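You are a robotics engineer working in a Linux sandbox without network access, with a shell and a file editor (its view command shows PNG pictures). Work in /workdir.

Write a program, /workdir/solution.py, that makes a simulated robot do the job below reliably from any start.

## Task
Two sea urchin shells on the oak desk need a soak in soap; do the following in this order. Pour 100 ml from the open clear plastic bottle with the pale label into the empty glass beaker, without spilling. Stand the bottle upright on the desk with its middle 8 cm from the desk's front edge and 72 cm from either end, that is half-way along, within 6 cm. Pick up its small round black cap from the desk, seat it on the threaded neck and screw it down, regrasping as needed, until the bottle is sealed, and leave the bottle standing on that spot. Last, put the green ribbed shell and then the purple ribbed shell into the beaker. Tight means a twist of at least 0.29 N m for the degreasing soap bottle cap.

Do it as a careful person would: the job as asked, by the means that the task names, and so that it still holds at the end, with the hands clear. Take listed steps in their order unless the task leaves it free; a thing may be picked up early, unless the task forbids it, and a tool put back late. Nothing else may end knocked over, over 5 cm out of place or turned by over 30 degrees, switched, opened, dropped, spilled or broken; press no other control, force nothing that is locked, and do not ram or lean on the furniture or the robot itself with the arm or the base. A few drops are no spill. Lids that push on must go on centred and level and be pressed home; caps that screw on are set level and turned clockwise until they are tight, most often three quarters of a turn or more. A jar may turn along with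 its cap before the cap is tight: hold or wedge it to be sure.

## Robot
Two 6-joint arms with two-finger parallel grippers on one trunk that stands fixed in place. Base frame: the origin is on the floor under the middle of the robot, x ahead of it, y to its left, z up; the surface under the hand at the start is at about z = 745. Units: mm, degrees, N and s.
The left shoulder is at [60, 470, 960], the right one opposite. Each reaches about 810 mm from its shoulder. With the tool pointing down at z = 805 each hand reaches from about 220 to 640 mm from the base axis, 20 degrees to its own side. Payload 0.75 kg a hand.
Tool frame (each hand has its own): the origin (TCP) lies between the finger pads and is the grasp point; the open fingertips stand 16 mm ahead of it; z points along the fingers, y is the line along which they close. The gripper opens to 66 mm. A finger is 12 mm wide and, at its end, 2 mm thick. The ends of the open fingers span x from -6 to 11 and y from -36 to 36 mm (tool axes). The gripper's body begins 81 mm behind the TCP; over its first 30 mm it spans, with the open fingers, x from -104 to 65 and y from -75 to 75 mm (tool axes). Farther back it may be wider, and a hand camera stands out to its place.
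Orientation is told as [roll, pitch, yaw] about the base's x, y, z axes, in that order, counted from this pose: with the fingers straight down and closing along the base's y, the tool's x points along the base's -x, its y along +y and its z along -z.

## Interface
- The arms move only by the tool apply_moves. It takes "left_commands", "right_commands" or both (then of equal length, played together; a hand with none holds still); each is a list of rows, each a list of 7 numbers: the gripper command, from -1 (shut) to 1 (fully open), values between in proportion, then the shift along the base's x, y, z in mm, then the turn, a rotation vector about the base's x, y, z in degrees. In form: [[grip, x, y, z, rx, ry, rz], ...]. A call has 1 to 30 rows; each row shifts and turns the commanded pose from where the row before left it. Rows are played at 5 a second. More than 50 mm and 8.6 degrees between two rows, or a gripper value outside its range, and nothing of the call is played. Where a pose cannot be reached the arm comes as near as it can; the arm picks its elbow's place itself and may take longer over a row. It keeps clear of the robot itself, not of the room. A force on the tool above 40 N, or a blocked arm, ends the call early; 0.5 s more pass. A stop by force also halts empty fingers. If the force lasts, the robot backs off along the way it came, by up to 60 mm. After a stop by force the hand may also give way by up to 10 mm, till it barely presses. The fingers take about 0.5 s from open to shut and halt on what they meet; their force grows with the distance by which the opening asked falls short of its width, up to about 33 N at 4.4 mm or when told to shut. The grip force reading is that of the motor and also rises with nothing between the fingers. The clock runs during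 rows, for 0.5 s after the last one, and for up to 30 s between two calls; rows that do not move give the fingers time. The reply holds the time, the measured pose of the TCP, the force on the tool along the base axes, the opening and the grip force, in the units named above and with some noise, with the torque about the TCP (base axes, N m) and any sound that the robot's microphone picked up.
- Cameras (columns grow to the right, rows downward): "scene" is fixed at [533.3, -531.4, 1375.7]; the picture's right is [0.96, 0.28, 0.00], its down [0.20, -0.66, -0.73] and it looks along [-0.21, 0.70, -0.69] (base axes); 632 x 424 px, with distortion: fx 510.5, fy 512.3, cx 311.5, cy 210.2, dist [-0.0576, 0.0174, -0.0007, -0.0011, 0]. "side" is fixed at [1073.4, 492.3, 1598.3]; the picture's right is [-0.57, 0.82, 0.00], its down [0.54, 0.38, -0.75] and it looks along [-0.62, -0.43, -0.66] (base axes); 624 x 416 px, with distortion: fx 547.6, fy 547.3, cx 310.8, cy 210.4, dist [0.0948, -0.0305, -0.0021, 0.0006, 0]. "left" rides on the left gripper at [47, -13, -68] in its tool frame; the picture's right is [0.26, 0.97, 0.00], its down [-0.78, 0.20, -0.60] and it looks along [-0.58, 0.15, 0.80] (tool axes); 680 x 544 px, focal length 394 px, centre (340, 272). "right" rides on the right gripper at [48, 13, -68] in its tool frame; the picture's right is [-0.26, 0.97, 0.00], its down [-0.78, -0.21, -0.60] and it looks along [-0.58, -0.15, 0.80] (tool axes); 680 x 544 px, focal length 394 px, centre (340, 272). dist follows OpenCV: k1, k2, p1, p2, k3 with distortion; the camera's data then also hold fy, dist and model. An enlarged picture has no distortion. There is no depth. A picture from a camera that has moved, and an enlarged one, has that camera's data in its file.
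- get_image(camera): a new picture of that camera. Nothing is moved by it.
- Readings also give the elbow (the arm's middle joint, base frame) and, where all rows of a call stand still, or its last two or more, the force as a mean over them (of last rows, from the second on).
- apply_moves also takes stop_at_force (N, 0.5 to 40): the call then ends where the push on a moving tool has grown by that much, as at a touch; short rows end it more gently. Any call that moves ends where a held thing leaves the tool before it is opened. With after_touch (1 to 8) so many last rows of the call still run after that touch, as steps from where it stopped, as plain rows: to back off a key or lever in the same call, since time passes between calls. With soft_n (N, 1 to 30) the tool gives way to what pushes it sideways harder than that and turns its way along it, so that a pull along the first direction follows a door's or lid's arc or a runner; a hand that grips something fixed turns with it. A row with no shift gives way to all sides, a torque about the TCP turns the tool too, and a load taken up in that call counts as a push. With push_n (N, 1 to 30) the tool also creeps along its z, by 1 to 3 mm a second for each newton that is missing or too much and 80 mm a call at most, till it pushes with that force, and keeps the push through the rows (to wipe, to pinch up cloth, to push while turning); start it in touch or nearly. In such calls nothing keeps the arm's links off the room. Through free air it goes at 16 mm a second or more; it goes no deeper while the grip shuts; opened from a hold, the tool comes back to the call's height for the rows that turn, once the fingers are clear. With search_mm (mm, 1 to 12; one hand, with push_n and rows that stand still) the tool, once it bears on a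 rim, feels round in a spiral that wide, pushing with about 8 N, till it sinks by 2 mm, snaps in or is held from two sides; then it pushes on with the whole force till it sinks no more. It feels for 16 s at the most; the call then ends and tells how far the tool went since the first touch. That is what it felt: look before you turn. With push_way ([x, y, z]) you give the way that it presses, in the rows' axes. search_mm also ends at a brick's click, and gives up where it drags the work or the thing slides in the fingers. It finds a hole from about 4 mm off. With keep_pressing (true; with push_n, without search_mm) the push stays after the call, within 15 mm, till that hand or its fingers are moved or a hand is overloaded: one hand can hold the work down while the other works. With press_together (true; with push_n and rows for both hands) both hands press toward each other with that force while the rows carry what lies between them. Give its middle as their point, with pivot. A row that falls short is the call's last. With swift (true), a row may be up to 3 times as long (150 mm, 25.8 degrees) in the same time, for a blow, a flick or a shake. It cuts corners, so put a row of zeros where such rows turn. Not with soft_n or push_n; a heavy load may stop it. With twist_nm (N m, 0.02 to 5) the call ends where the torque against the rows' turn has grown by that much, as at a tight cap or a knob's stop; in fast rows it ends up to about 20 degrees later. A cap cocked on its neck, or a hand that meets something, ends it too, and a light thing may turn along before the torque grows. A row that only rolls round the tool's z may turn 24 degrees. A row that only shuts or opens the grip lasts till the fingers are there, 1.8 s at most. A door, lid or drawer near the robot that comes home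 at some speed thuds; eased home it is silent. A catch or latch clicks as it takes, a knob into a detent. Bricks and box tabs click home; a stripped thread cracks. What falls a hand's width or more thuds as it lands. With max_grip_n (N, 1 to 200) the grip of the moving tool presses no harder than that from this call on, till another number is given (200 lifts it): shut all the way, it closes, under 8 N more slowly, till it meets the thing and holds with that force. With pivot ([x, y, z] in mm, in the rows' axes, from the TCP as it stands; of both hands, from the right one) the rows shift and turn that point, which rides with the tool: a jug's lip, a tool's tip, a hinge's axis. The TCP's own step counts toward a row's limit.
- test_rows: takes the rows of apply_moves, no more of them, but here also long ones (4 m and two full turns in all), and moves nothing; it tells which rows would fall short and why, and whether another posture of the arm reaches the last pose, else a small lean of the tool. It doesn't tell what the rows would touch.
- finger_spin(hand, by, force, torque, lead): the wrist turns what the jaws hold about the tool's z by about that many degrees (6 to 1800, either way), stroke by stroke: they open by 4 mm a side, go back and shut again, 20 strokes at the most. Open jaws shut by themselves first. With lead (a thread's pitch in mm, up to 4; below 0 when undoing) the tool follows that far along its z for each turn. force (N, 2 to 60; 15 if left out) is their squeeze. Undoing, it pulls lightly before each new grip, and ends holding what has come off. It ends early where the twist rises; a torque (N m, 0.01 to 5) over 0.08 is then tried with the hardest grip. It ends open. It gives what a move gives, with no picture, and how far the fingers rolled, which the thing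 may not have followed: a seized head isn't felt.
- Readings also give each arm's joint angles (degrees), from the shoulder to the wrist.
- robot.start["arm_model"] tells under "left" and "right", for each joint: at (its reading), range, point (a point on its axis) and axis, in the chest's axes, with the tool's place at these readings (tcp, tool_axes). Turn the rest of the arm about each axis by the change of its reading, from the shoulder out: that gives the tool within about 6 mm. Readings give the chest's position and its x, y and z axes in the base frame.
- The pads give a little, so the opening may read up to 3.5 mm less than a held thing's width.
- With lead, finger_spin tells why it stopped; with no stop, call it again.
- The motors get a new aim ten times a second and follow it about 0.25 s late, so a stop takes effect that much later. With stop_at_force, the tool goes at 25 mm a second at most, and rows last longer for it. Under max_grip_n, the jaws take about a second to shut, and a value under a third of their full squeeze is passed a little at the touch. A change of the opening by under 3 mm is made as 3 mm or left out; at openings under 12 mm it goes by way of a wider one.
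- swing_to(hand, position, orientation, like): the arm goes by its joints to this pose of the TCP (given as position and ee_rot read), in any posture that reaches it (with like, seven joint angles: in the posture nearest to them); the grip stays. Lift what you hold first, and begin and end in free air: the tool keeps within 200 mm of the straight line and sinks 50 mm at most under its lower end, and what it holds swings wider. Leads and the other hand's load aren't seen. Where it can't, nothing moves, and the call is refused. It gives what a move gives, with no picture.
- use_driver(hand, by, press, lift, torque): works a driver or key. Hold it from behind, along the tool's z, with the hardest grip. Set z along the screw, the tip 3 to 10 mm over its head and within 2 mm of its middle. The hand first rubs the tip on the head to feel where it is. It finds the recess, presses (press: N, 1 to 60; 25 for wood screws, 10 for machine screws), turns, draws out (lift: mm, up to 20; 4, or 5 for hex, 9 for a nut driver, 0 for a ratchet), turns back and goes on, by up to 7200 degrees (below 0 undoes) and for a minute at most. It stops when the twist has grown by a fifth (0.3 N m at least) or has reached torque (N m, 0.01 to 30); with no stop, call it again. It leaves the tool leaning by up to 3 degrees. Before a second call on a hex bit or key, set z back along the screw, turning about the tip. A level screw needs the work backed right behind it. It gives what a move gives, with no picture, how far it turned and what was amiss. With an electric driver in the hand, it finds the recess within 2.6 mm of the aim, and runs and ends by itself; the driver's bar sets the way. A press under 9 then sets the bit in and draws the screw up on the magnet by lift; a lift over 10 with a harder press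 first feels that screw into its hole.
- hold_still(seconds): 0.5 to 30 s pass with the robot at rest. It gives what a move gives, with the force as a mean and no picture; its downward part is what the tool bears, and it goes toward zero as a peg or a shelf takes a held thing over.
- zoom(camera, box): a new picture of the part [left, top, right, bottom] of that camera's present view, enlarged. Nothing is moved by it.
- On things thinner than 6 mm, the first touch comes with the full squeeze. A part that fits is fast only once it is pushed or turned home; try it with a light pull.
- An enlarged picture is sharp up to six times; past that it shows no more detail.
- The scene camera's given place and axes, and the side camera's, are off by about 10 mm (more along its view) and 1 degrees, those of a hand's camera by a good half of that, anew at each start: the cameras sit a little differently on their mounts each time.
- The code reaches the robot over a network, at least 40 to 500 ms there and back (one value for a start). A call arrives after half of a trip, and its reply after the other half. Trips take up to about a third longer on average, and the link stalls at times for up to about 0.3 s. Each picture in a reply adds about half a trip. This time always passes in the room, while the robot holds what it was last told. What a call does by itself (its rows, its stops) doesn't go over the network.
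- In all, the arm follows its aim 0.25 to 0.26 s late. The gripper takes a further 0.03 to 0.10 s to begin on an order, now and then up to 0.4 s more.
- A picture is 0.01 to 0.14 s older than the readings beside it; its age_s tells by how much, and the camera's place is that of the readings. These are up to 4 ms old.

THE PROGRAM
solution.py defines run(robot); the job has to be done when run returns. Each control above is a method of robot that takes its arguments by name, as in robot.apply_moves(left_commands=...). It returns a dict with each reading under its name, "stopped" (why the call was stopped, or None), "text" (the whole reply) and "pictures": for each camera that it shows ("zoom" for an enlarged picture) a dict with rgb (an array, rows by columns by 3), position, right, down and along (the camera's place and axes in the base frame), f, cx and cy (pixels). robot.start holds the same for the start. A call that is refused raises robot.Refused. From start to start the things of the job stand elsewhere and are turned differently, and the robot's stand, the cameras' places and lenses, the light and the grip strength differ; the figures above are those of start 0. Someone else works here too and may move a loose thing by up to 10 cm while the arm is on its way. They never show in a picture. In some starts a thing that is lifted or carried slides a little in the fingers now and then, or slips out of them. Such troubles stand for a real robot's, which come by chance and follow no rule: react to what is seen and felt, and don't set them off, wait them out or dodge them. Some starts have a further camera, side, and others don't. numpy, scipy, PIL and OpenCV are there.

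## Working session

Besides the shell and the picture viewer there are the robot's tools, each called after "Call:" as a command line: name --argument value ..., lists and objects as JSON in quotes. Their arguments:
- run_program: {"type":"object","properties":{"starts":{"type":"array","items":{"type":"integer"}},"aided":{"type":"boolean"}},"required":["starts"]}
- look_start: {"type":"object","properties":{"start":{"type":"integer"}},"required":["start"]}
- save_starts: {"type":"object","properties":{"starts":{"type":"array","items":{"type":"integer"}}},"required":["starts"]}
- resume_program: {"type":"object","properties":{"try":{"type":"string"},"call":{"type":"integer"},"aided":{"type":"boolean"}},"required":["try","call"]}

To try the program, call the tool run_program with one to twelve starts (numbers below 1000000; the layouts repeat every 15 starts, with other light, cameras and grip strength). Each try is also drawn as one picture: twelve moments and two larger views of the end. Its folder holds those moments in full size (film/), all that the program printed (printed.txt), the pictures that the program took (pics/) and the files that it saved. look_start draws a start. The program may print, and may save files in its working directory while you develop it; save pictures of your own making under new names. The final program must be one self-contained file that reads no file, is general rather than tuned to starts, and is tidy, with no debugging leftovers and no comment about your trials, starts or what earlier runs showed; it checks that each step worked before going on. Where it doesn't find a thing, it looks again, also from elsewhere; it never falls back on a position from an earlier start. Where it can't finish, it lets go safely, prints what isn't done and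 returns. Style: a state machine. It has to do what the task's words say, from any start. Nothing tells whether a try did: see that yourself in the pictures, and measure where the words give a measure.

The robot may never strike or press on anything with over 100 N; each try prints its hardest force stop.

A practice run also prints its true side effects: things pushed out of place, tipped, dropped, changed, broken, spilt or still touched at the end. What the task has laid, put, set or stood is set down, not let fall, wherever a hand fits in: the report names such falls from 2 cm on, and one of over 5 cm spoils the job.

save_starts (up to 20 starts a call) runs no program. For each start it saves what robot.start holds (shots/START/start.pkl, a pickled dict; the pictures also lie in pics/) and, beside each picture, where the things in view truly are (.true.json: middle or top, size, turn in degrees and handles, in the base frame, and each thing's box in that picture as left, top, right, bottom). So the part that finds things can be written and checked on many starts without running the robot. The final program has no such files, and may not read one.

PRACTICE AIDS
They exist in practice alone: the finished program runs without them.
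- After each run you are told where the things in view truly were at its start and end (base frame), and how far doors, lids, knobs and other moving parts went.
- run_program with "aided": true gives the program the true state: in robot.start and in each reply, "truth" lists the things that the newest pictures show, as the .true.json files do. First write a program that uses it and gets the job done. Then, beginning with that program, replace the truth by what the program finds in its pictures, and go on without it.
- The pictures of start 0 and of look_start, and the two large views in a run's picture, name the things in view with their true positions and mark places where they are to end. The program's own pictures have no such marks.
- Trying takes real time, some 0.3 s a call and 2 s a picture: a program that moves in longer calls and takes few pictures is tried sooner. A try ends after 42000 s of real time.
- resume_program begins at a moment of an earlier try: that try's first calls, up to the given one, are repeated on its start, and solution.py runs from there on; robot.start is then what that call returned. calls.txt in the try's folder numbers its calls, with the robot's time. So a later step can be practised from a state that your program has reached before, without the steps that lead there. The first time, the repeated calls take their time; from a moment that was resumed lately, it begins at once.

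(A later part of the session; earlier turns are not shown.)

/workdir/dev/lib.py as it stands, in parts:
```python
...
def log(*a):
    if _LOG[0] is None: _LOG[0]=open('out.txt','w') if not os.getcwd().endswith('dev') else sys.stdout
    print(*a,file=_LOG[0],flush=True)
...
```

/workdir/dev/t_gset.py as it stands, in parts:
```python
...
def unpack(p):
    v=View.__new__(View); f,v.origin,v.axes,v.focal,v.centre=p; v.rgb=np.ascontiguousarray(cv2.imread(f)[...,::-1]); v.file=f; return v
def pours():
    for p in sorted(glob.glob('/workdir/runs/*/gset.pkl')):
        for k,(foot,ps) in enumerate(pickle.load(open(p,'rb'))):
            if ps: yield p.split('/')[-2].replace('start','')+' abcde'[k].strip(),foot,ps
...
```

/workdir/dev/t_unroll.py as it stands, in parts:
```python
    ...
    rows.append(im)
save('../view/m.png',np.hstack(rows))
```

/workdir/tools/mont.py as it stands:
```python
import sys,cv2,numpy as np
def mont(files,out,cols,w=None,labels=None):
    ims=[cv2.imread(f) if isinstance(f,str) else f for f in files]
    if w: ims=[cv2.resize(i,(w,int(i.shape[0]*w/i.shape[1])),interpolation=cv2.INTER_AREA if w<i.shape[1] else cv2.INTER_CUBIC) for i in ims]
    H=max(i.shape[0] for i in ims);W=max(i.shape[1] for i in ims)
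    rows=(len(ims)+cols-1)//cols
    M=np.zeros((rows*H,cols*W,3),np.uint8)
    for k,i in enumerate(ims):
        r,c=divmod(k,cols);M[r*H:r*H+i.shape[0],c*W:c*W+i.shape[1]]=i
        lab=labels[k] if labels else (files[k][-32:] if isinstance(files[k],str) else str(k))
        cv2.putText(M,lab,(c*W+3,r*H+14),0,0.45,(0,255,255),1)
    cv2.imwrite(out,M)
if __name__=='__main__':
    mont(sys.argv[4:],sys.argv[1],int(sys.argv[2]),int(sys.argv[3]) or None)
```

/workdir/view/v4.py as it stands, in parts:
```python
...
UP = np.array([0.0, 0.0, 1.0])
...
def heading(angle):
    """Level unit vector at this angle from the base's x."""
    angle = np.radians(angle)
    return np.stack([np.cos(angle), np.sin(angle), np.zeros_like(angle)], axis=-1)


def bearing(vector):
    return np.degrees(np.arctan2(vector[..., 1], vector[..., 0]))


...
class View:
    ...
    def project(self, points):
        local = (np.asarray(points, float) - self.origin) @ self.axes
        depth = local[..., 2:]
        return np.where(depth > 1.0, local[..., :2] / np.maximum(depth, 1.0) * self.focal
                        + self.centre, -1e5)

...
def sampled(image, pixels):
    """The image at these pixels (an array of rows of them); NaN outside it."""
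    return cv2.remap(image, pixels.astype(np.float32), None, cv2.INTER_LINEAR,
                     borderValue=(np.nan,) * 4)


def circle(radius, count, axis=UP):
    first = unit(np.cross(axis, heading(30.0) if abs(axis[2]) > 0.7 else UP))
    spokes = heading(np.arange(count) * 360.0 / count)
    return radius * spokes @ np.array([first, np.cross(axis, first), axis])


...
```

```bash
cd /workdir; ls runs/038_start116 runs/038_start116/pics | head -150 | tr '\n' ' '; echo; sed -n '95,235p' runs/038_start116/calls.txt | cut -c1-110
```

```text
runs/038_start116: calls.txt film film.png pics printed.txt solution.py  runs/038_start116/pics: 000_left.json 000_left.png 000_right.json 000_right.png 000_scene.json 000_scene.png 000_side.json 000_side.png 006_left.json 006_left.png 008_left.json 008_left.png 011_left.json 011_left.png 013_left.json 013_left.png 016_left.json 016_left.png 018_left.json 018_left.png 021_left.json 021_left.png 023_left.json 023_left.png 026_left.json 026_left.png 029_left.json 029_left.png 033_right.json 033_right.png 035_right.json 035_right.png 038_right.json 038_right.png 040_right.json 040_right.png 043_right.json 043_right.png 045_right.json 045_right.png 048_right.json 048_right.png 050_right.json 050_right.png 053_right.json 053_right.png 056_right.json 056_right.png 060_left.json 060_left.png 067_left.json 067_left.png 073_left.json 073_left.png 077_left.json 077_left.png 084_left.json 084_left.png 089_left.json 089_left.png 094_left.json 094_left.png 101_right.json 101_right.png 106_right.json 106_right.png 108_right.json 108_right.png 112_right.json 112_right.png 114_right.json 114_right.png 117_right.json 117_right.png 121_right.json 121_right.png 124_right.json 124_right.png 128_right.json 128_right.png 132_right.json 132_right.png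 138_right.json 138_right.png 140_right.json 140_right.png 142_right.json 142_right.png 145_right.json 145_right.png 147_right.json 147_right.png 154_left.json 154_left.png 157_left.json 157_left.png 159_left.json 159_left.png 165_left.json 165_left.png 166_zoom.json 166_zoom.png 169_left.json 169_left.png 170_zoom.json 170_zoom.png 172_zoom.json 172_zoom.png 174_zoom.json 174_zoom.png 176_zoom.json 176_zoom.png 178_zoom.json 178_zoom.png 180_zoom.json 180_zoom.png 182_zoom.json 182_zoom.png 184_zoom.json 184_zoom.png 186_zoom.json 186_zoom.png 188_zoom.json 188_zoom.png 190_zoom.json 190_zoom.png 192_zoom.json 192_zoom.png 195_zoom.json 195_zoom.png 197_zoom.json 197_zoom.png 199_zoom.json 199_zoom.png 201_zoom.json 201_zoom.png 203_zoom.json 203_zoom.png 205_zoom.json 205_zoom.png 207_zoom.json 
95 306.5 s apply_moves
96 309.3 s apply_moves
97 309.5 s get_image
98 312.4 s apply_moves
99 313.6 s swing_to
100 317.2 s apply_moves
101 317.3 s get_image
102 319.4 s apply_moves
103 320.9 s apply_moves
104 321.1 s get_image
105 323.5 s apply_moves
106 325.0 s apply_moves
107 326.6 s apply_moves
108 328.2 s apply_moves
109 330.5 s apply_moves
110 330.8 s get_image
111 333.0 s apply_moves
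112 333.2 s get_image
113 335.9 s apply_moves
114 336.1 s get_image
115 338.7 s apply_moves
116 338.9 s get_image
117 341.5 s apply_moves
118 341.7 s get_image
119 343.3 s apply_moves
120 344.8 s apply_moves
121 346.3 s apply_moves
122 347.9 s apply_moves
123 349.4 s apply_moves
124 355.4 s apply_moves
125 355.6 s get_image
126 359.9 s apply_moves
127 360.1 s get_image
128 362.8 s apply_moves
129 363.0 s get_image
130 368.9 s apply_moves
131 370.4 s apply_moves
132 371.9 s apply_moves
133 373.4 s apply_moves
134 374.9 s apply_moves
135 375.1 s get_image
136 375.3 s zoom
137 381.1 s apply_moves
138 381.3 s get_image
139 381.6 s zoom
140 383.0 s apply_moves
141 383.2 s zoom
142 384.7 s apply_moves
143 384.8 s zoom
144 386.3 s apply_moves
145 386.5 s zoom
146 388.0 s apply_moves
147 388.2 s zoom
148 389.6 s apply_moves
149 389.9 s zoom
150 391.3 s apply_moves
151 391.5 s zoom
152 393.0 s apply_moves
153 393.2 s zoom
154 394.6 s apply_moves
155 394.8 s zoom
156 396.4 s apply_moves
157 396.6 s zoom
158 398.3 s apply_moves
159 398.5 s zoom
160 399.9 s apply_moves
161 400.1 s zoom
162 401.6 s apply_moves
163 401.8 s zoom
164 403.2 s apply_moves
165 403.4 s zoom
166 404.8 s apply_moves
167 405.0 s zoom
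168 406.5 s apply_moves
169 406.7 s zoom
170 408.1 s apply_moves
171 408.3 s zoom
172 409.7 s apply_moves
173 409.9 s zoom
174 411.5 s apply_moves
175 411.7 s zoom
176 413.2 s apply_moves
177 413.4 s zoom
178 420.2 s apply_moves
179 421.7 s apply_moves
180 424.2 s apply_moves
181 426.3 s apply_moves
182 427.8 s apply_moves
183 434.6 s apply_moves
184 435.5 s apply_moves
185 437.5 s apply_moves
186 437.7 s get_image
187 439.3 s apply_moves
188 445.2 s apply_moves
189 445.4 s get_image
190 449.6 s apply_moves
191 449.8 s get_image
192 452.6 s apply_moves
193 452.8 s get_image
194 454.4 s apply_moves
195 460.5 s apply_moves
196 463.9 s apply_moves
197 464.1 s get_image
198 465.7 s apply_moves
199 467.2 s apply_moves
200 468.7 s apply_moves
201 474.6 s apply_moves
202 474.8 s get_image
203 479.1 s apply_moves
204 479.2 s get_image
205 482.0 s apply_moves
206 482.2 s get_image
207 483.8 s apply_moves
208 490.1 s apply_moves
209 492.6 s apply_moves
210 495.1 s apply_moves
211 497.8 s apply_moves
212 499.4 s apply_moves
213 501.1 s apply_moves
214 502.4 s apply_moves
215 503.7 s apply_moves
216 505.2 s apply_moves
217 506.8 s apply_moves
218 508.3 s apply_moves
219 509.8 s apply_moves
220 511.1 s apply_moves
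221 512.4 s apply_moves
222 513.9 s apply_moves
223 515.2 s apply_moves
224 516.8 s apply_moves
225 518.3 s apply_moves
226 519.8 s apply_moves
227 522.3 s apply_moves
228 535.2 s apply_moves
229 535.4 s get_image
230 537.0 s apply_moves
231 539.8 s apply_moves
232 540.0 s get_image
233 546.9 s apply_moves
234 548.0 s apply_moves
235 549.5 s apply_moves
```

View /workdir/runs/038_start116/film.png

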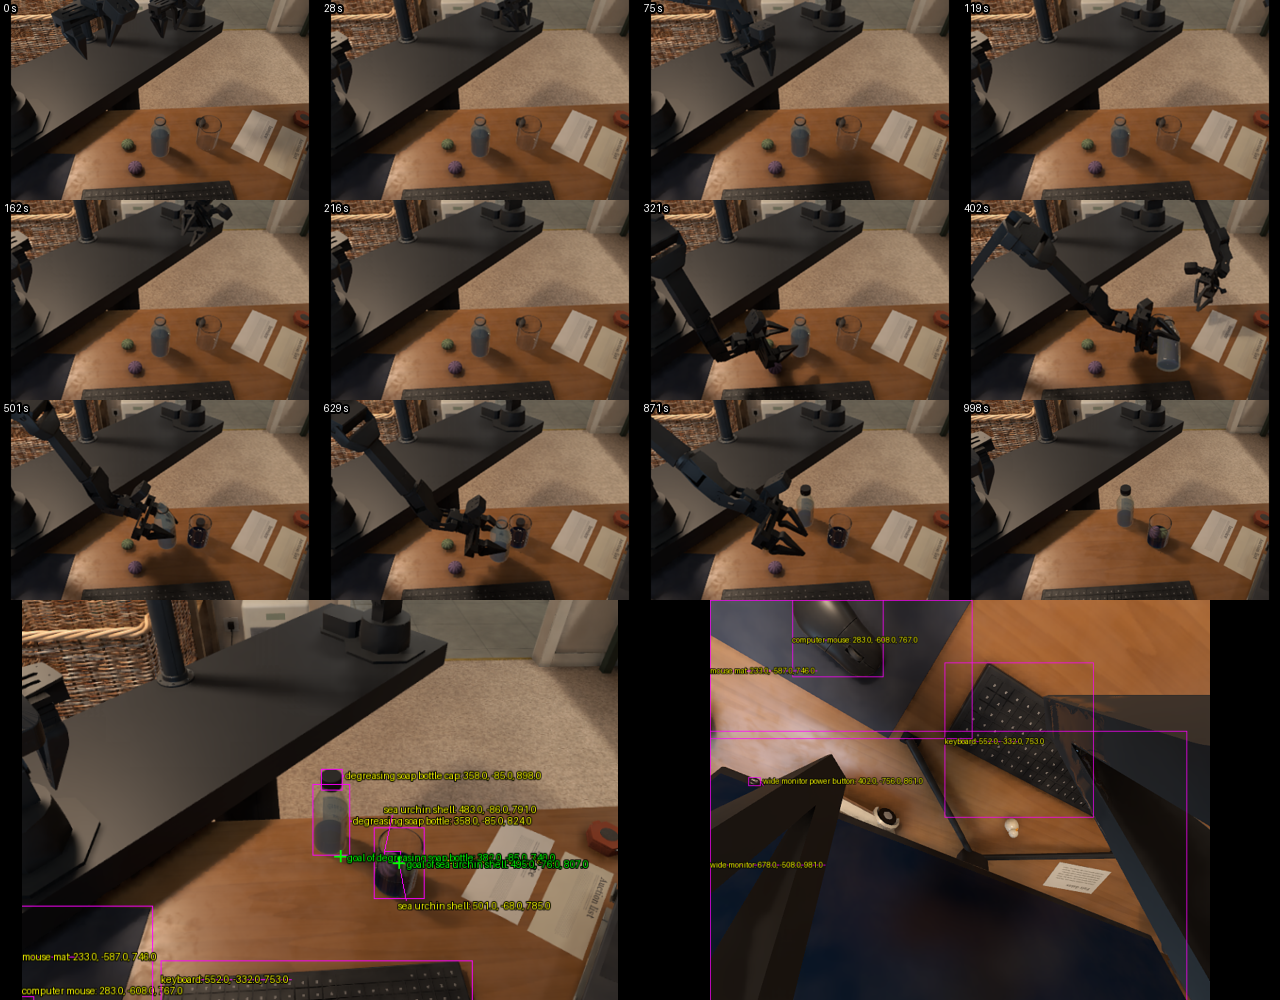

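```bash
cd /workdir; P=runs/038_start116/pics; ls $P | grep png | tr '\n' ' ' | cut -c 600-2400; python tools/mont.py view/m.png 5 300 $P/159_left.png $P/165_left.png $P/166_zoom.png $P/169_left.png $P/170_zoom.png $P/172_zoom.png $P/174_zoom.png $P/176_zoom.png $P/180_zoom.png $P/184_zoom.png $P/188_zoom.png $P/190_zoom.png $P/192_zoom.png $P/195_zoom.png $P/197_zoom.png $P/199_zoom.png $P/201_zoom.png $P/205_zoom.png $P/207_zoom.png $P/209_zoom.png
```

```text
5_right.png 147_right.png 154_left.png 157_left.png 159_left.png 165_left.png 166_zoom.png 169_left.png 170_zoom.png 172_zoom.png 174_zoom.png 176_zoom.png 178_zoom.png 180_zoom.png 182_zoom.png 184_zoom.png 186_zoom.png 188_zoom.png 190_zoom.png 192_zoom.png 195_zoom.png 197_zoom.png 199_zoom.png 201_zoom.png 203_zoom.png 205_zoom.png 207_zoom.png 209_zoom.png 219_right.png 222_left.png 225_left.png 227_left.png 231_right.png 237_left.png 239_left.png 241_left.png 266_right.png 269_right.png 273_right.png 277_right.png 281_right.png 284_right.png 286_right.png 288_right.png 290_right.png 293_left.png 295_left.png 297_left.png 300_left.png 301_zoom.png 303_left.png 304_zoom.png 306_zoom.png 312_right.png 315_right.png 317_right.png 319_right.png 321_right.png 323_right.png 338_left.png 342_right.png 346_right.png 348_right.png 355_left.png 357_left.png 361_left.png 369_left.png 372_left.png 374_left.png 382_left.png 383_left.png 386_left.png 455_right.png 458_right.png 460_right.png 465_right.png 478_right.png 480_right.png 488_right.png 490_right.png 493_right.png 495_right.png 501_right.png 510_right.png 513_right.png 522_right.png 524_right.png 
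```

View /workdir/view/m.png

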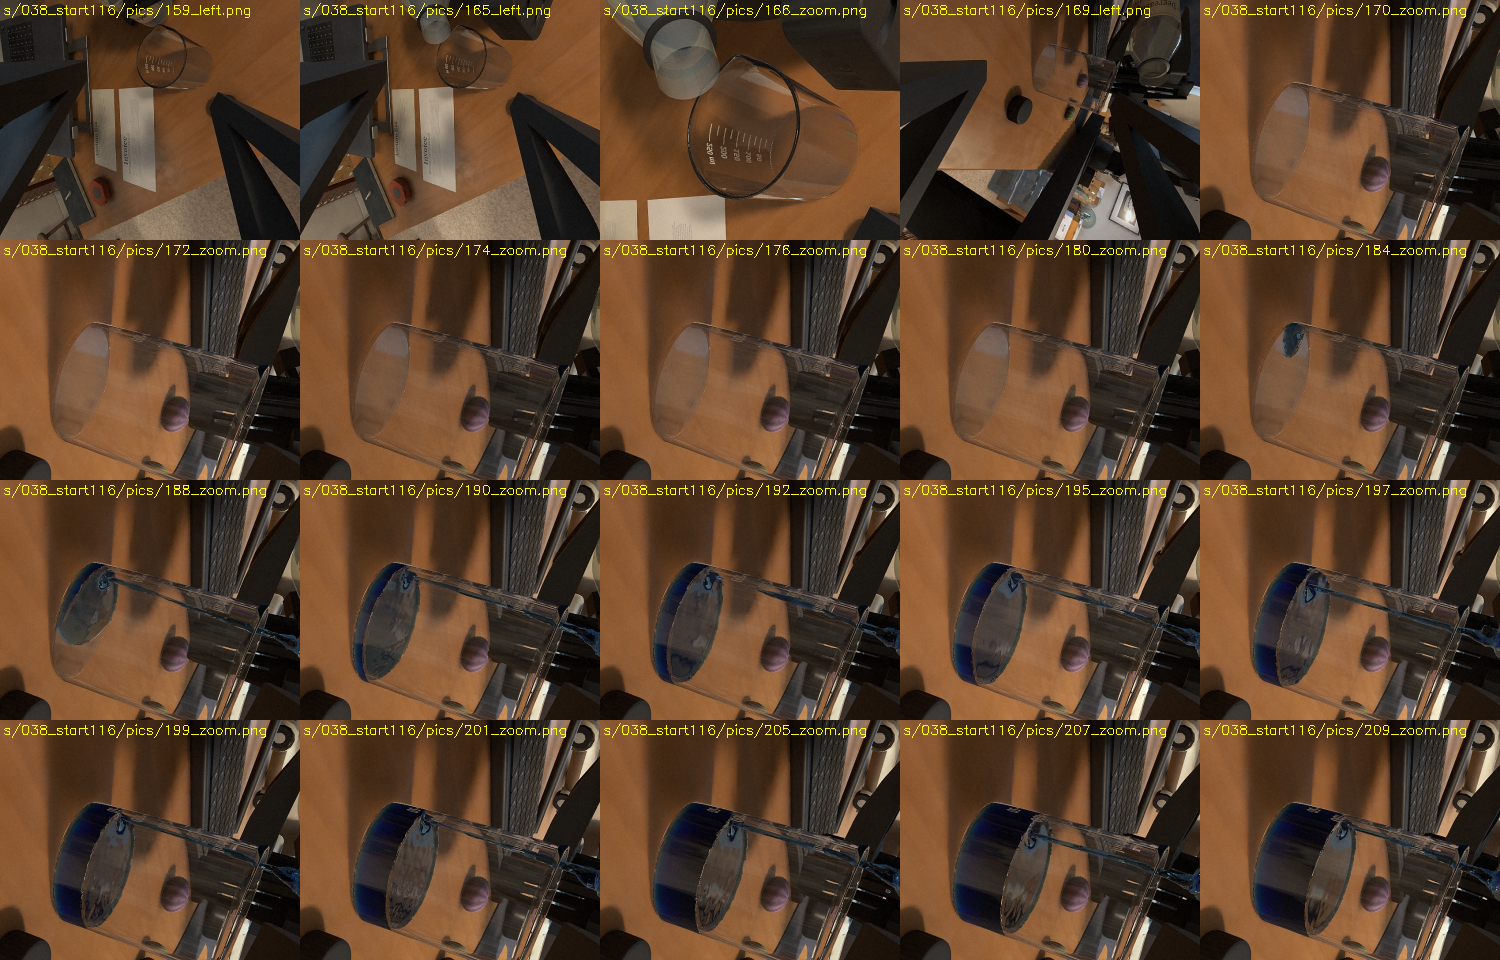

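```bash
cd /workdir; sed -n 1,200p src/p50_sight.py; cat dev/t_gset.py; cat dev/lib.py | head -60
```

```text
# ---------------------------------------------------------------------------
# Finding things
# ---------------------------------------------------------------------------

# Cross-sections of a finger of the open gripper: z, x from and to, y from and to.
FINGER = [(16, -2, 8, 33, 35), (0, -9, 11, 33, 42), (-30, -21, 17, 36, 54),
          (-50, -28, 26, 38, 60), (-66, -21, 19, 38, 60)]


def unhidden(view):
    """Mask of the pixels that the hand's own fingers do not hide."""
    mask = np.ones(view.rgb.shape[:2], np.uint8)
    place, axes = view.arm.kin.forward(view.motor + view.arm.zero)
    corners = np.array([(x, y + view.width / 2.0 - 33.0, z + 1.0) for z, x0, x1, y0, y1 in FINGER
                        for x in (x0 - 1, x1 + 1) for y in (y0 - 1, y1 + 1)])
    for side in (1, -1):
        local = (place + (corners * [1, side, 1]) @ axes.T - view.origin) @ view.axes
        pixels = local[:, :2] / np.maximum(local[:, 2:], 5.0) * view.focal + view.centre
        cv2.fillConvexPoly(mask, cv2.convexHull(pixels.astype(np.int32)), 0)
    return mask > 0


def tones(view):
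    """Log brightness, log red/green and log blue/green; NaN behind the fingers."""
    if view.tones is None:
        logs = np.log(cv2.GaussianBlur(view.rgb.astype(np.float32), (0, 0), 0.7) + 8.0)
        red, green, blue = np.moveaxis(logs, -1, 0)
        view.tones = np.dstack([0.4 * red + 0.45 * green + 0.15 * blue, red - green, blue - green])
        view.tones[~unhidden(view)] = np.nan
    return view.tones


def sampled(image, pixels):
    """The image at these pixels (an array of rows of them); NaN outside it."""
    return cv2.remap(image, pixels.astype(np.float32), None, cv2.INTER_LINEAR,
                     borderValue=(np.nan,) * 4)


def circle(radius, count, axis=UP):
    first = unit(np.cross(axis, heading(30.0) if abs(axis[2]) > 0.7 else UP))
    spokes = heading(np.arange(count) * 360.0 / count)
    return radius * spokes @ np.array([first, np.cross(axis, first), axis])


def revolved(profile, axis):
    """Points on a round surface; the profile lists radius and height along the axis."""
    return np.vstack([circle(radius, 90, axis) + height * axis for radius, height in profile])


def darkness(tone):
    return -tone[..., 0]


def dimness(tone):
    """Lack of red light; differences among dark tones count for little."""
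    return -2.5 * np.log(np.exp(tone[..., 0] + 0.5 * tone[..., 1]) + 150.0)


def blackness(tone):
    return 0.7 * (tone[..., 2] - tone[..., 1] - tone[..., 0])


def greenness(tone):
    return -2.0 * (0.55 * tone[..., 1] + 0.45 * tone[..., 2])


def purpleness(tone):
    return np.minimum(-greenness(tone), 2.0 * tone[..., 1:].min(axis=-1) + 0.2).clip(-0.1)


class Ring:
    """A thin dark ring, by which a clear thing is found."""

    all_round = 0.3                 # the extra weight of its faintest quarter
    spans = (4.0, 1.2, 0.4)         # how far each round of the fit searches

    def __init__(self, height, radius, gap, shade, fits):
        self.height, self.radius, self.shade = height, radius, shade
        self.least_fit, self.sure_fit = fits    # under sure_fit, one picture is not enough
        self.radii = (radius - gap, radius, radius + gap)

    @staticmethod
    def contrast(inner, on, outer):
        return np.tanh((on - np.maximum(inner, outer)).clip(-0.03) / 0.3)

    def probes(self, view, centre, axis, span):
        return [circle(radius, 48, axis) for radius in self.radii]


class Lump:
    """A solid round thing that stands out by its shade."""

    all_round = 2.0
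    spans = (10.0, 3.5, 1.2, 0.4)

    def __init__(self, height, profile, shade, fits, play=0.0):
        """If it may lie tilted, play tells how far that can move its outline."""
        self.height, self.profile, self.shade, self.play = height, profile, shade, play
        self.least_fit, self.sure_fit = fits
        self.radius = max(radius for radius, _ in profile)
        self.radii = (0.0, 0.65 * self.radius, self.radius + 10.0)

    @staticmethod
    def contrast(inner, on, outer):
        return np.tanh((np.minimum(inner, on) - outer).clip(-0.1) / 0.6)

    def probes(self, view, centre, axis, span):
        """Points just inside and just outside the outline that this view has of it."""
        surface = revolved(self.profile, axis)
        outward = circle(1.0, 48, unit(centre - view.origin))
        outline = surface[(unit(centre + surface - view.origin) @ outward.T).argmax(axis=0)]
        gap = max(0.4 * span, np.linalg.norm(centre - view.origin) / view.focal[0])
        gap = np.maximum(gap, self.play * np.tile([0.0, 0.5, 1.0], 16)[:, None])
        return [outline - 2.0 * gap * outward, outline - gap * outward, outline + gap * outward]


class Outline:
    """A round thing of convex parts. From near by it is measured by its edges, whichever
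    side of them is the darker."""

    def __init__(self, *profiles):
        self.profiles, self.shade = profiles, np.asarray

    @staticmethod
    def contrast(one_side, other_side):
        return np.tanh(np.linalg.norm(one_side - other_side, axis=-1) / 0.4)

    def edges(self, view, centre, axis):
        """For each part, evenly spaced points on the outline that this view has of it."""
        for profile in self.profiles:
            surface = revolved(profile, axis)
            pixels = view.project(centre + surface).astype(np.float32)
            hull = cv2.convexHull(pixels, returnPoints=False).ravel()
            hull = np.r_[hull, hull[0]]
            along = np.r_[0.0, np.cumsum(np.linalg.norm(np.diff(pixels[hull], axis=0), axis=1))]
            yield resampled(surface[hull], along, np.arange(64) / 64.0 * along[-1])

    def probes(self, view, centre, axis, span):
        edges = np.array(list(self.edges(view, centre, axis)))
        across = unit(np.cross(np.gradient(edges, axis=1), centre + edges - view.origin))
        gap = max(0.18 * span, np.linalg.norm(centre - view.origin) / view.focal[0])
        return [np.vstack(edges + side * gap * across) for side in (-1.0, 1.0)]

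    def fit(self, view, centre, axis, reach):
        """Its place, looked for within reach of centre, and how well it fits there. Its
        size in the picture tells its distance."""
        sight = unit(centre - view.origin)
        across = circle(1.0, 4, sight)[:2]
        centre = refine(self, [view], centre, axis, across, (reach, 0.4 * reach))[0]
        free = np.vstack([across, 4.0 * sight])
        return refine(self, [view], centre, axis, free, (1.5, 0.7, 0.3))[:2]

    def hide(self, view, centre, axis):
        """Leaves what it covers out of further fits in this view."""
        for edge in self.edges(view, centre, axis):
            corners = view.project(centre + 1.05 * edge).round().astype(np.int32)
            cv2.fillConvexPoly(tones(view), corners, (np.nan,) * 3)


def scan(shape, views, low, high, z, step=1.25):
    """The few places, in a level rectangle at height z, where the views show the shape
    best, each with its score."""
    pad = int(shape.radii[-1] / step) + 2
    xs, ys = (np.arange(a - pad * step, b + pad * step, step) for a, b in zip(low, high))
    places = np.dstack([*np.meshgrid(xs, ys, indexing="ij"), np.full((len(xs), len(ys)), z)])
    shifts = [np.round(circle(r / step, 16)[:, :2]).astype(int) + pad for r in shape.radii]
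    rows, cols = len(xs) - 2 * pad, len(ys) - 2 * pad
    spokes, seen = np.zeros((16, rows, cols), np.float32), np.ones((16, rows, cols), np.uint8)
    for view in views:
        laid = sampled(shape.shade(tones(view)), view.project(places))
        laid[level_distance(places, view.origin) > 1.7 * (view.origin[2] - z)] = np.nan
        for k, spoke in enumerate(zip(*shifts)):
            score = shape.contrast(*(laid[i:i + rows, j:j + cols] for i, j in spoke))
            known = ~np.isnan(score)
            np.add(spokes[k], score, out=spokes[k], where=known)
            seen[k] += known
    spokes /= seen
    spokes.sort(axis=0)
    score = spokes.mean(axis=0) + shape.all_round * spokes[:4].mean(axis=0)
    peaks = (score == ndimage.maximum_filter(score, 25)) & (score > 0.65 * score.max())
    found = zip(places[pad:-pad, pad:-pad][peaks], score[peaks])
    return sorted(found, key=lambda peak: -peak[1])[:3]


def refine(shape, views, centre, axis=UP, free=LEVEL, spans=None):
    """Shifts the shape along the free directions until it fits the views best. Gives its
    place, how well it fits (up to 1), and how many whole outlines of it were in sight."""
    steps = np.column_stack(grid(*[np.linspace(-1.0, 1.0, 9)] * len(free))) @ free
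    for span in spans or shape.spans:
        guesses = centre + span * steps
        scores = np.hstack([shape.contrast(*(
            shape.shade(sampled(tones(view), view.project(guesses[:, None] + probe)))
            for probe in shape.probes(view, centre, axis, span))) for view in views])
        seen = np.sum(~np.isnan(scores), axis=1)
        fit = np.nansum(scores, axis=1) / (seen + 4.0)
        centre = guesses[fit.argmax()]
    return centre, fit.max(), seen[fit.argmax()] / 48.0

"""gauge data set: {run: [(foot,[(file,origin,axes,focal,centre)])]}"""
import t_gv, t_new, lib, json
from lib import *
lib.log=lambda *a:None
def pack(f,v): return (f,v.origin,v.axes,v.focal,v.centre)
def one(run):
    path=f'/workdir/runs/{run}'; out=[]
    if os.path.exists(path+'/gset.pkl'): return
    if glob.glob(path+'/cp_*.pkl'):
        try: gv=t_gv.gauge_views(run)
        except Exception as e: print(run,'skip',repr(e)[:80]); return
        for (foot,vs),(_,_,fs) in zip(gv,pickle.load(open(path+'/gv.pkl','rb'))): out.append((foot,[pack(f[:-4]+'png',v) for f,v in zip(fs,vs)]))
    else:
        if not glob.glob(path+'/pics/*zoom.png'): return
        c,V=t_new.replay(run); c.find_things(); ns=sorted(V); z=[n for n in ns if os.path.exists(f'{path}/pics/{n:03d}_zoom.png')]
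        groups=[list(g) for _,g in itertools.groupby(z,key=lambda n:max(m for m in ns if m<n and m not in z))]
        for g in groups:
            if len(g)<2: continue
            prev=max(n for n in z if n<g[0]); foot=c.world.places['beaker']
            def flip(v):
                q=v.motor; v.motor=v.arm.kin.inverse(*v.arm.kin.forward(q),-np.sign(q[4])); v.place()
            def off(v,pts):
                px=v.project(pts); return np.linalg.norm((px.min(0)+px.max(0))/2-np.array(v.rgb.shape[1::-1])/2)
            for vs,pts in(([V[prev]],circle(60.,8)+foot+94.3*UP),([V[n] for n in g],np.vstack([circle(42.0, 12) + foot + z_ * UP for z_ in (-5.0, 90.0)]))):
                if abs(vs[0].motor[3])>72:
                    a=off(vs[0],pts); flip(vs[0]); b=off(vs[0],pts); flip(vs[0]); print(run,'%.0f %.0f %.0f'%(vs[0].motor[3],a,b),end='; ')
                    if b<a:
                        for v in vs: flip(v)
            f=c.spot('beaker',[V[prev]],foot[2],around(foot,15))
            if f is None: f=c.spot('beaker',[V[prev]],foot[2],around(foot,130))
            if f is None: print(run,'no beaker'); f=foot
            out.append((f,[pack(f'{path}/pics/{n:03d}_zoom.png',V[n]) for n in g]))
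    pickle.dump(out,open(path+'/gset.pkl','wb'))
def unpack(p):
    v=View.__new__(View); f,v.origin,v.axes,v.focal,v.centre=p; v.rgb=np.ascontiguousarray(cv2.imread(f)[...,::-1]); v.file=f; return v
def pours():
    for p in sorted(glob.glob('/workdir/runs/*/gset.pkl')):
        for k,(foot,ps) in enumerate(pickle.load(open(p,'rb'))):
            if ps: yield p.split('/')[-2].replace('start','')+' abcde'[k].strip(),foot,ps
if __name__=='__main__':
    from multiprocessing import Pool
    runs=[os.path.basename(r) for r in sorted(glob.glob('/workdir/runs/0[23]*')) if int(os.path.basename(r)[:3])>=22]
    with Pool(2) as p: p.map(one,runs,1)
    print([(n,len(ps)) for n,f,ps in pours()])
import glob,pickle,sys,os
exec(compile(''.join(open(f).read() for f in sorted(glob.glob('/workdir/src/p*.py'))),'/workdir/view/all.py','exec'))
open('/workdir/view/all.py','w').write(''.join(open(f).read() for f in sorted(glob.glob('/workdir/src/p*.py'))))
np.set_printoptions(suppress=True,linewidth=200,precision=2)

import warnings; warnings.simplefilter('ignore')
sys.path.insert(0,'/workdir/tools')
from mont import mont
LAY={0:(-135,(488,92),(459,-39),(625,99),(566,170),(450,-164),(523,-81)),1:(-90,(380,210),(397,89),(510,349),(380,320),(506,-53),(555,114)),2:(-135,(488,92),(430,-4),(547,20),(566,170),(349,-168),(503,-81)),3:(-90,(330,210),(419,256),(510,262),(330,320),(444,22),(445,124)),4:(-90,(380,160),(449,250),(534,135),(380,270),(458,-26),(425,85)),5:(-90,(380,160),(373,69),(525,296),(380,270),(463,88),(518,150)),6:(-135,(488,21),(439,-120),(601,-107),(566,99),(438,-282),(522,-185)),7:(-90,(380,210),(393,246),(525,279),(380,320),(475,21),(554,42)),8:(-90,(380,160),(431,148),(541,299),(380,270),(528,-48),(463,44)),9:(-90,(430,160),(496,107),(587,247),(430,270),(471,0),(546,-20)),10:(-90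,(330,210),(390,48),(433,253),(330,320),(487,0),(428,143)),11:(-135,(382,-85),(427,-188),(521,-63),(460,-7),(337,-248),(418,-291)),12:(-135,(488,21),(392,-66),(606,-68),(566,99),(405,-285),(535,-176)),13:(-90,(330,160),(384,169),(501,187),(330,270),(433,-16),(511,99)),14:(-90,(330,210),(323,75),(461,258),(330,320),(420,58),(497,110))}
NAMES=['goal','bottle','beaker','cap','green shell','purple shell']
def true_xy(s,name): return np.array(LAY[s%15][1+NAMES.index(name)],float)
def load_cal(s):
    arms,V,*_=pickle.load(open(f'/workdir/runs/006_start{s}/cal.pkl','rb'))
    for v in V: v.place()
    return arms,V
def fake_world(s):
    st=pickle.load(open(f'/workdir/shots/{s%15}/start.pkl','rb'))
    arms=[Arm(n,st) for n in ('left','right')]
    for a in arms: a.motor=a.home.copy()
    w=World(arms)
    w.places={n:np.r_[true_xy(s,n),745.] for n in NAMES[1:]}
    w.desk=Desk(np.r_[true_xy(s,'goal'),745.],heading(LAY[s%15][0]+90.))
    return arms,w
_LOG=[None]
def log(*a):
    if _LOG[0] is None: _LOG[0]=open('out.txt','w') if not os.getcwd().endswith('dev') else sys.stdout
    print(*a,file=_LOG[0],flush=True)
def load_run(path):
    key,arms,world,views,pairs,cov=pickle.load(open(path,'rb'))
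    for v in views: v.tones=None
    return arms,world,views
def dev_crew(robot,cls=None):
    """a crew with the cached calibration of this start"""
    c=(cls or Crew)(robot)
    key=np.r_[robot.start['left_position'],robot.start['right_position']]
    for path in sorted(glob.glob('/workdir/dev/cache/*.pkl')):
        k,zs,places,top,spot,inward,s=pickle.load(open(path,'rb'))
        if np.abs(k-key).max()<1.0:
            for a,(z,m,e) in zip(c.arms,zs): a.zero,a.mount,a.extra_lead=z,m,e
            c.world.places,c.world.top,c.world.desk=places,top,Desk(spot,inward)
            c.s=s
            for a in c.arms: c.park(a)
            return c
    raise RuntimeError('no cache')
def save(name,view):
    rgb=view.rgb if hasattr(view,'rgb') else view
    cv2.imwrite(name,rgb[...,::-1])
def truth(reply,*words):
    return [(t['name'],t.get('centre'),{k:v for k,v in t.items() if k not in('name','centre','size','box','yaw','foot_top_z')}) for t in reply.get('truth',[]) if any(w in t['name'] for w in words)]
def _keep(self,name,view):
    self.__dict__.setdefault('kept',{})[name]=view; view.tones=None
    save(name+'.png',view); pickle.dump(self.kept,open('kept.pkl','wb'))
def _tr(self,word):
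    if 'truth' not in self.robot.start: return ''
    out={}
    for cam in ('scene','left'):
        for t in self.robot.get_image(camera=cam).get('truth',[]):
            if word in t['name']: out[tuple(t['centre'])]={k:v for k,v in t.items() if k not in('name','centre','size','box','foot_top_z')}
        if out: break
    return out
```

```bash
cd /workdir; sed -n 200,225p src/p50_sight.py; cat dev/t_new.py; cd dev; time OMP_NUM_THREADS=1 python t_gset.py 2>&1 | tail -3 | cut -c1-1800
```

```text
def shell_profile(radius, height):
    lift = np.radians(np.arange(-60.0, 91.0, 15.0))
    return list(zip(radius * np.cos(lift), height / 2.0 * np.sin(lift)))


CAP_PROFILE = [(17.0, -8.0), (17.0, 8.0)]
CAPPED_BOTTLE = Lump(153.0, CAP_PROFILE, blackness, (0.2, 0.3))
SHAPES = {"purple shell": Lump(12.0, shell_profile(21.0, 25.0), purpleness, (0.2, 0.25), 4.5),
          "green shell": Lump(11.5, shell_profile(20.0, 24.0), greenness, (0.17, 0.23), 4.5),
          "cap": Lump(8.0, CAP_PROFILE, blackness, (0.27, 0.35)),
          "bottle": Ring(142.0, 15.3, 2.6, darkness, (0.2, 0.4)),
          "beaker": Ring(94.3, 34.8, 2.8, dimness, (0.1, 0.25))}


def warmth_at(view, places):
    """How much like oak these places look; NaN where the robot's plate hides them."""
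    warmth = cv2.GaussianBlur(tones(view)[..., 1] - tones(view)[..., 2], (0, 0), 1.0)
    laid = sampled(warmth, view.project(places))
    drop = view.origin[2] - places[..., 2]
    over = view.origin + (places - view.origin) * ((view.origin[2] - PLATE[1, 2]) / drop)[..., None]
    hidden = ((np.minimum(over[..., 0], places[..., 0]) < PLATE[1, 0] + 15.0)
              & (np.abs(over[..., 1]) < PLATE[1, 1] + 15.0))
    laid[hidden | (level_distance(places, view.origin) > 3.0 * drop)] = np.nan
    return laid
"""replay of runs without checkpoints"""
from lib import *
import lib,json,types
def replay(run):
    path=f'/workdir/runs/{run}'; s=int(run.split('start')[1])
    st=pickle.load(open(f'/workdir/shots/{s%15}/start.pkl','rb'))
    c=Job(types.SimpleNamespace(start=st)); V={}; c.calibration=Calibration(c.arms)
    for arm in c.arms:
        j=st['pictures'][arm.name]; p0,A0=arm.kin.forward(arm.motor)
        R=A0.T@np.column_stack([j['right'],j['down'],j['along']]); arm.Ro=R,A0.T@(j['position']-p0)
    last=None
    for f in sorted(glob.glob(path+'/pics/*.json')):
        n,kind=os.path.basename(f)[:-5].split('_'); n=int(n)
        if n==0 or kind not in('left','right','zoom'): continue
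        j=json.load(open(f)); j['rgb']=cv2.imread(f[:-4]+'png')[...,::-1]
        arm=c.arms[kind=='right'] if kind!='zoom' else min(c.arms,key=lambda a:np.linalg.norm(getattr(a,'eye',0)-np.array(j['position'])))
        arm.eye=np.array(j['position']); R,o=arm.Ro
        A=Rotation.from_matrix(np.column_stack([j['right'],j['down'],j['along']])@R.T).as_matrix(); p=j['position']-A@o
        qs=[arm.kin.inverse(p,A,b) for b in(1.,-1.)]
        arm.motor,arm.width=(qs[0] if n<59 else min(qs,key=lambda q:abs(q[3]))),66.; V[n]=View(j,arm)
    cp=path+'/recal.pkl'
    for v in list(V.values())[:20]: c.calibration.add(v)
    if not os.path.exists(cp):
        k=c.calibration.solve(); pickle.dump((k,[(a.zero,a.mount) for a in c.arms]),open(cp,'wb'))
    c.agree,zs=pickle.load(open(cp,'rb'))
    for a,z in zip(c.arms,zs): a.zero,a.mount=z
    for v in V.values(): v.place()
    return c,V
if __name__=='__main__':
    c,V=replay('032_start73'); print(c.agree,[(a.zero,a.mount) for a in c.arms]); c.find_things()
    top=c.world.top; c.world.places.pop('bottle')
    for n in (216,221,237,241): f=c.spot('bottle',[V[n]],top,around(np.array([323.,159]),60))
    f=c.spot('bottle',[V[221]],top,around(np.array([323.,159]),60)); c.world.places['bottle']=f
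    for a in (([V[227]],V[227].axes.T[:2]),([V[221],V[227]],np.eye(3))):
        try: c.confirm('bottle',*a)
        except Missing: print('missing')
    print(refine(SHAPES['bottle'],[V[227]],f+142*UP,free=V[227].axes.T[:2],spans=(10,3,1)))
    print(refine(SHAPES['bottle'],[V[221],V[227]],f+142*UP,free=np.eye(3),spans=(10,3,1)))
    c,V=replay('032_start74'); print(c.agree); c.find_things(); top=c.world.top; c.world.places={}
    for n,m in((113,108),(116,108),(123,108),(262,258),(267,258),(273,258),(344,335),(349,335),(355,335),(424,415)):
        a=c.arms[0]; h=POURING_HOLDS[m==335]; foot=h.point(a.kin.forward(V[m].motor+a.zero)); print(n,foot.round(),end=' ')
        c.spot('bottle',[V[n]],foot[2],around(foot,15))
038_start112 89 6 62; 038_start114 80 14 91; 038_start116 -83 5 133; 038_start120 -84 4 9; 038_start113 -76 2 25; 038_start117 -84 13 35; 038_start118 79 1 67; 038_start121 81 12 99; 038_start126 83 88 7; [('023_45', 26), ('023_46', 24), ('023_47', 25), ('023_48', 27), ('023_49', 24), ('023_50', 29), ('023_51', 26), ('023_52', 25), ('023_53', 28), ('023_54', 24), ('023_55', 28), ('023_56', 26), ('024_58', 24), ('024_59', 20), ('024_60', 30), ('024_61', 27), ('024_62', 22), ('024_63', 23), ('024_63a', 3), ('024_64', 23), ('024_65', 24), ('024_66', 28), ('024_67', 26), ('024_68', 24), ('030_57', 24), ('030_59', 26), ('030_63', 27), ('030_68', 26), ('030_69', 30), ('030_70', 26), ('030_71', 30), ('030_72', 30), ('032_73', 31), ('032_75', 27), ('032_76', 29), ('032_77', 29), ('032_78', 23), ('032_79', 24), ('032_80', 24), ('032_81', 23), ('032_82', 24), ('032_83', 27), ('032_84', 26), ('034_72', 26), ('034_73', 24), ('034_74', 26), ('034_76', 28), ('035_85', 22), ('035_86', 26), ('035_87', 29), ('035_88', 27), ('035_89', 27), ('035_90', 29), ('035_92', 23), ('035_93',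 28), ('035_95', 21), ('036_100', 23), ('036_101', 31), ('036_102', 24), ('036_103', 24), ('036_104', 25), ('036_105', 23), ('036_106', 26), ('036_109', 22), ('036_111', 22), ('036_111a', 23), ('036_111b', 2), ('036_97', 24), ('036_98', 22), ('036_99', 22), ('038_112', 25), ('038_113', 23), ('038_114', 22), ('038_115', 24), ('038_116', 20), ('038_116a', 2), ('038_117', 24), ('038_118', 25), ('038_119', 22), ('038_120', 23), ('038_121', 23), ('038_123', 22), ('038_126', 28)]
real	1m35.314s
user	2m58.226s
sys	0m3.158s
```

```bash
cd /workdir/dev; cat > t_low.py <<'EOF'
from t_gset import *
tiles=[]
for n,foot,ps in list(pours())[-48:]:
    v=unpack(ps[0]); im=v.rgb[...,::-1].copy()
    for z,r in((0,34.5),(94.3,34.8)):
        for p in v.project(circle(r,16)+foot+z*UP): cv2.circle(im,tuple(p.round().astype(int)),4,(0,255,0),-1)
    h,w=im.shape[:2]; s=200/max(h,w); t=np.zeros((200,200,3),np.uint8); r=cv2.resize(im,None,fx=s,fy=s,interpolation=cv2.INTER_AREA)[:200,:200]; t[:r.shape[0],:r.shape[1]]=r
    cv2.putText(t,n,(2,12),0,0.45,(0,255,255)); tiles.append(t)
cv2.imwrite('../view/m.png',np.vstack([np.hstack(tiles[i:i+8]) for i in range(0,48,8)]))
EOF
python t_low.py
```

```text
(no output)
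```

View /workdir/view/m.png

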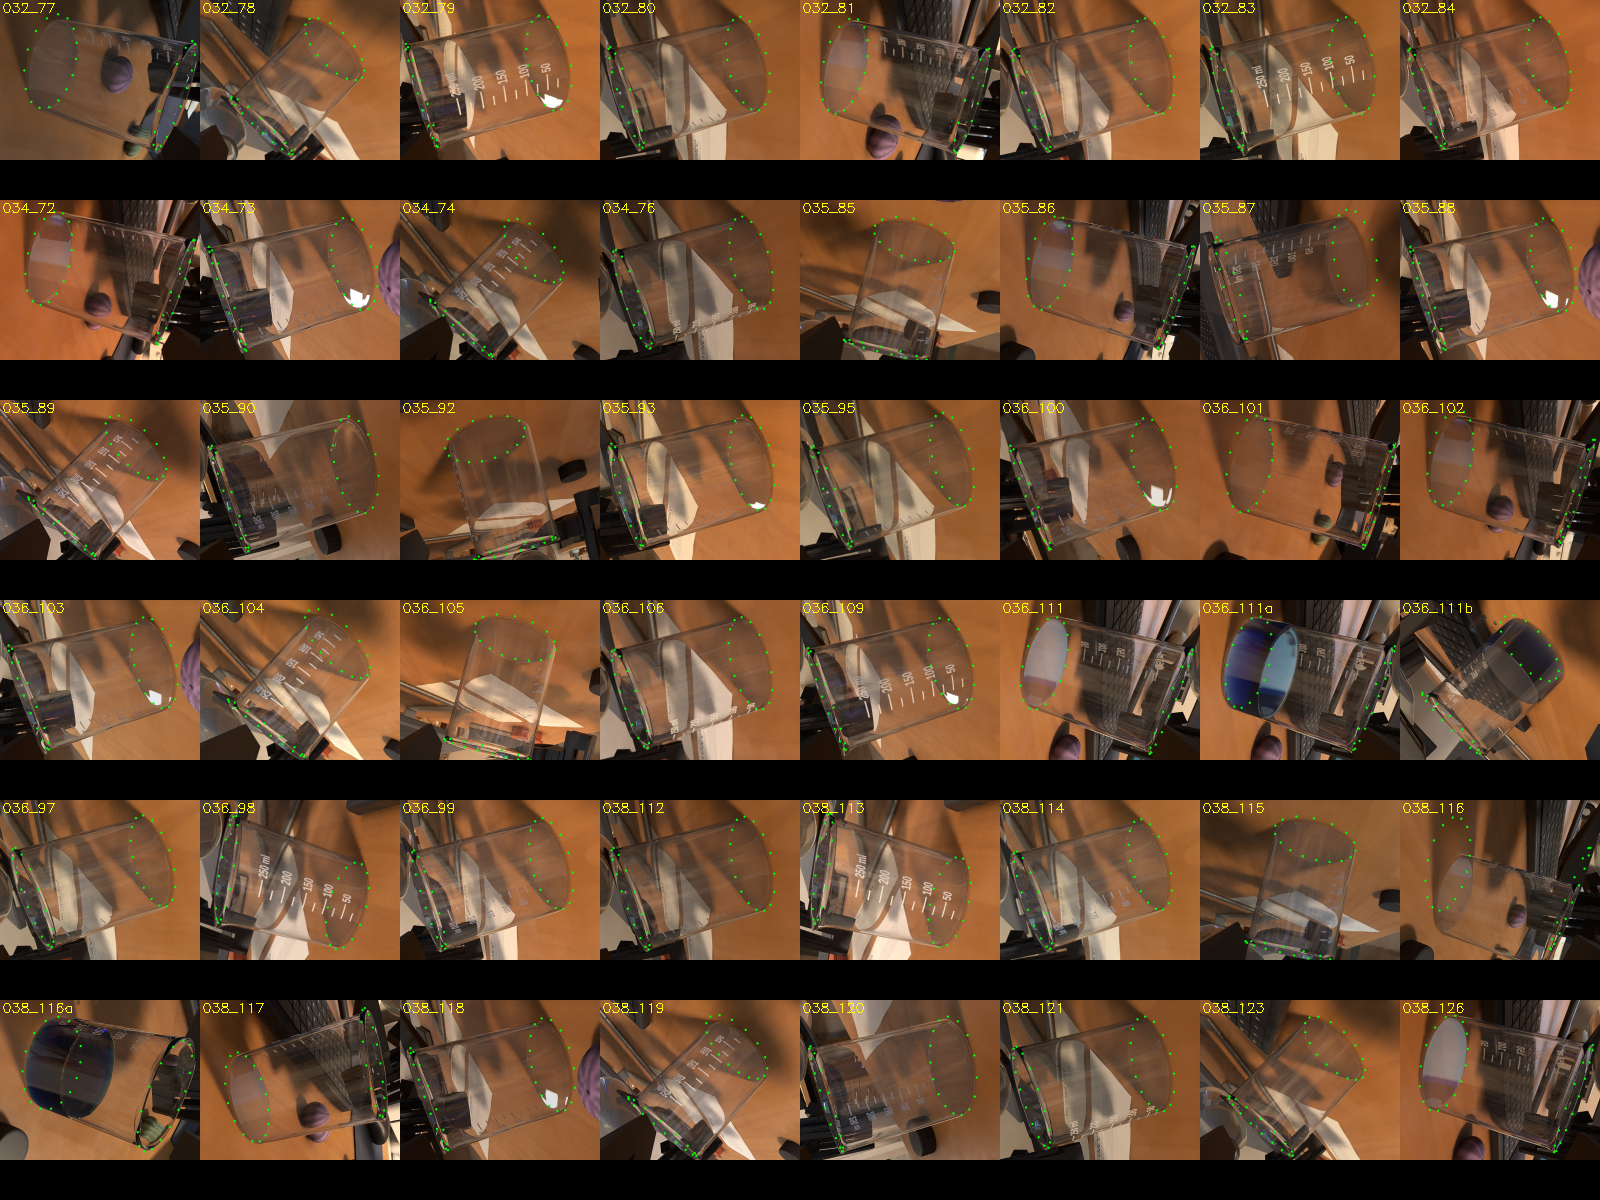

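```bash
cd /workdir/dev; cat > t_low2.py <<'EOF'
from t_gset import *
def profile(v,foot):
    across=heading(bearing(foot-v.origin)+90.)
    us=np.arange(-50,50.01,0.25); zs=np.arange(6.,86.,2.)
    logs=np.log(cv2.GaussianBlur(v.rgb.astype(np.float32),(0,0),1.0)+8.)
    out=[]
    for sl in np.linspace(-.04,.04,9):
        pts=foot+(us[:,None]+sl*(zs-45))[...,None]*across+zs[:,None]*UP
        g=sampled(logs,v.project(pts))[...,2]
        r=g-np.maximum(np.roll(g,4,0),np.roll(g,-4,0))
        e=np.abs(np.roll(g,2,0)-np.roll(g,-2,0))
        c=np.abs(2*g-np.roll(g,3,0)-np.roll(g,-3,0))
        out.append([np.nan_to_num(np.tanh(x/s)).clip(0).mean(1) for x,s in((r,.08),(e,.15),(c,.2))])
    return us,np.array(out)
if __name__=='__main__':
    rows=[];names=[]
    for n,foot,ps in pours():
        us,o=profile(unpack(ps[0]),foot); rows.append(np.hstack(o.max(0))); names.append(n)
    im=np.repeat((np.array(rows)*255).astype(np.uint8),11,0); im=cv2.cvtColor(im,cv2.COLOR_GRAY2BGR)
    for k,n in enumerate(names): cv2.putText(im,n,(170,11*k+10),0,0.35,(0,255,255))
    cv2.imwrite('../view/m.png',im)
EOF
python t_low2.py
```

```text
(no output)
```

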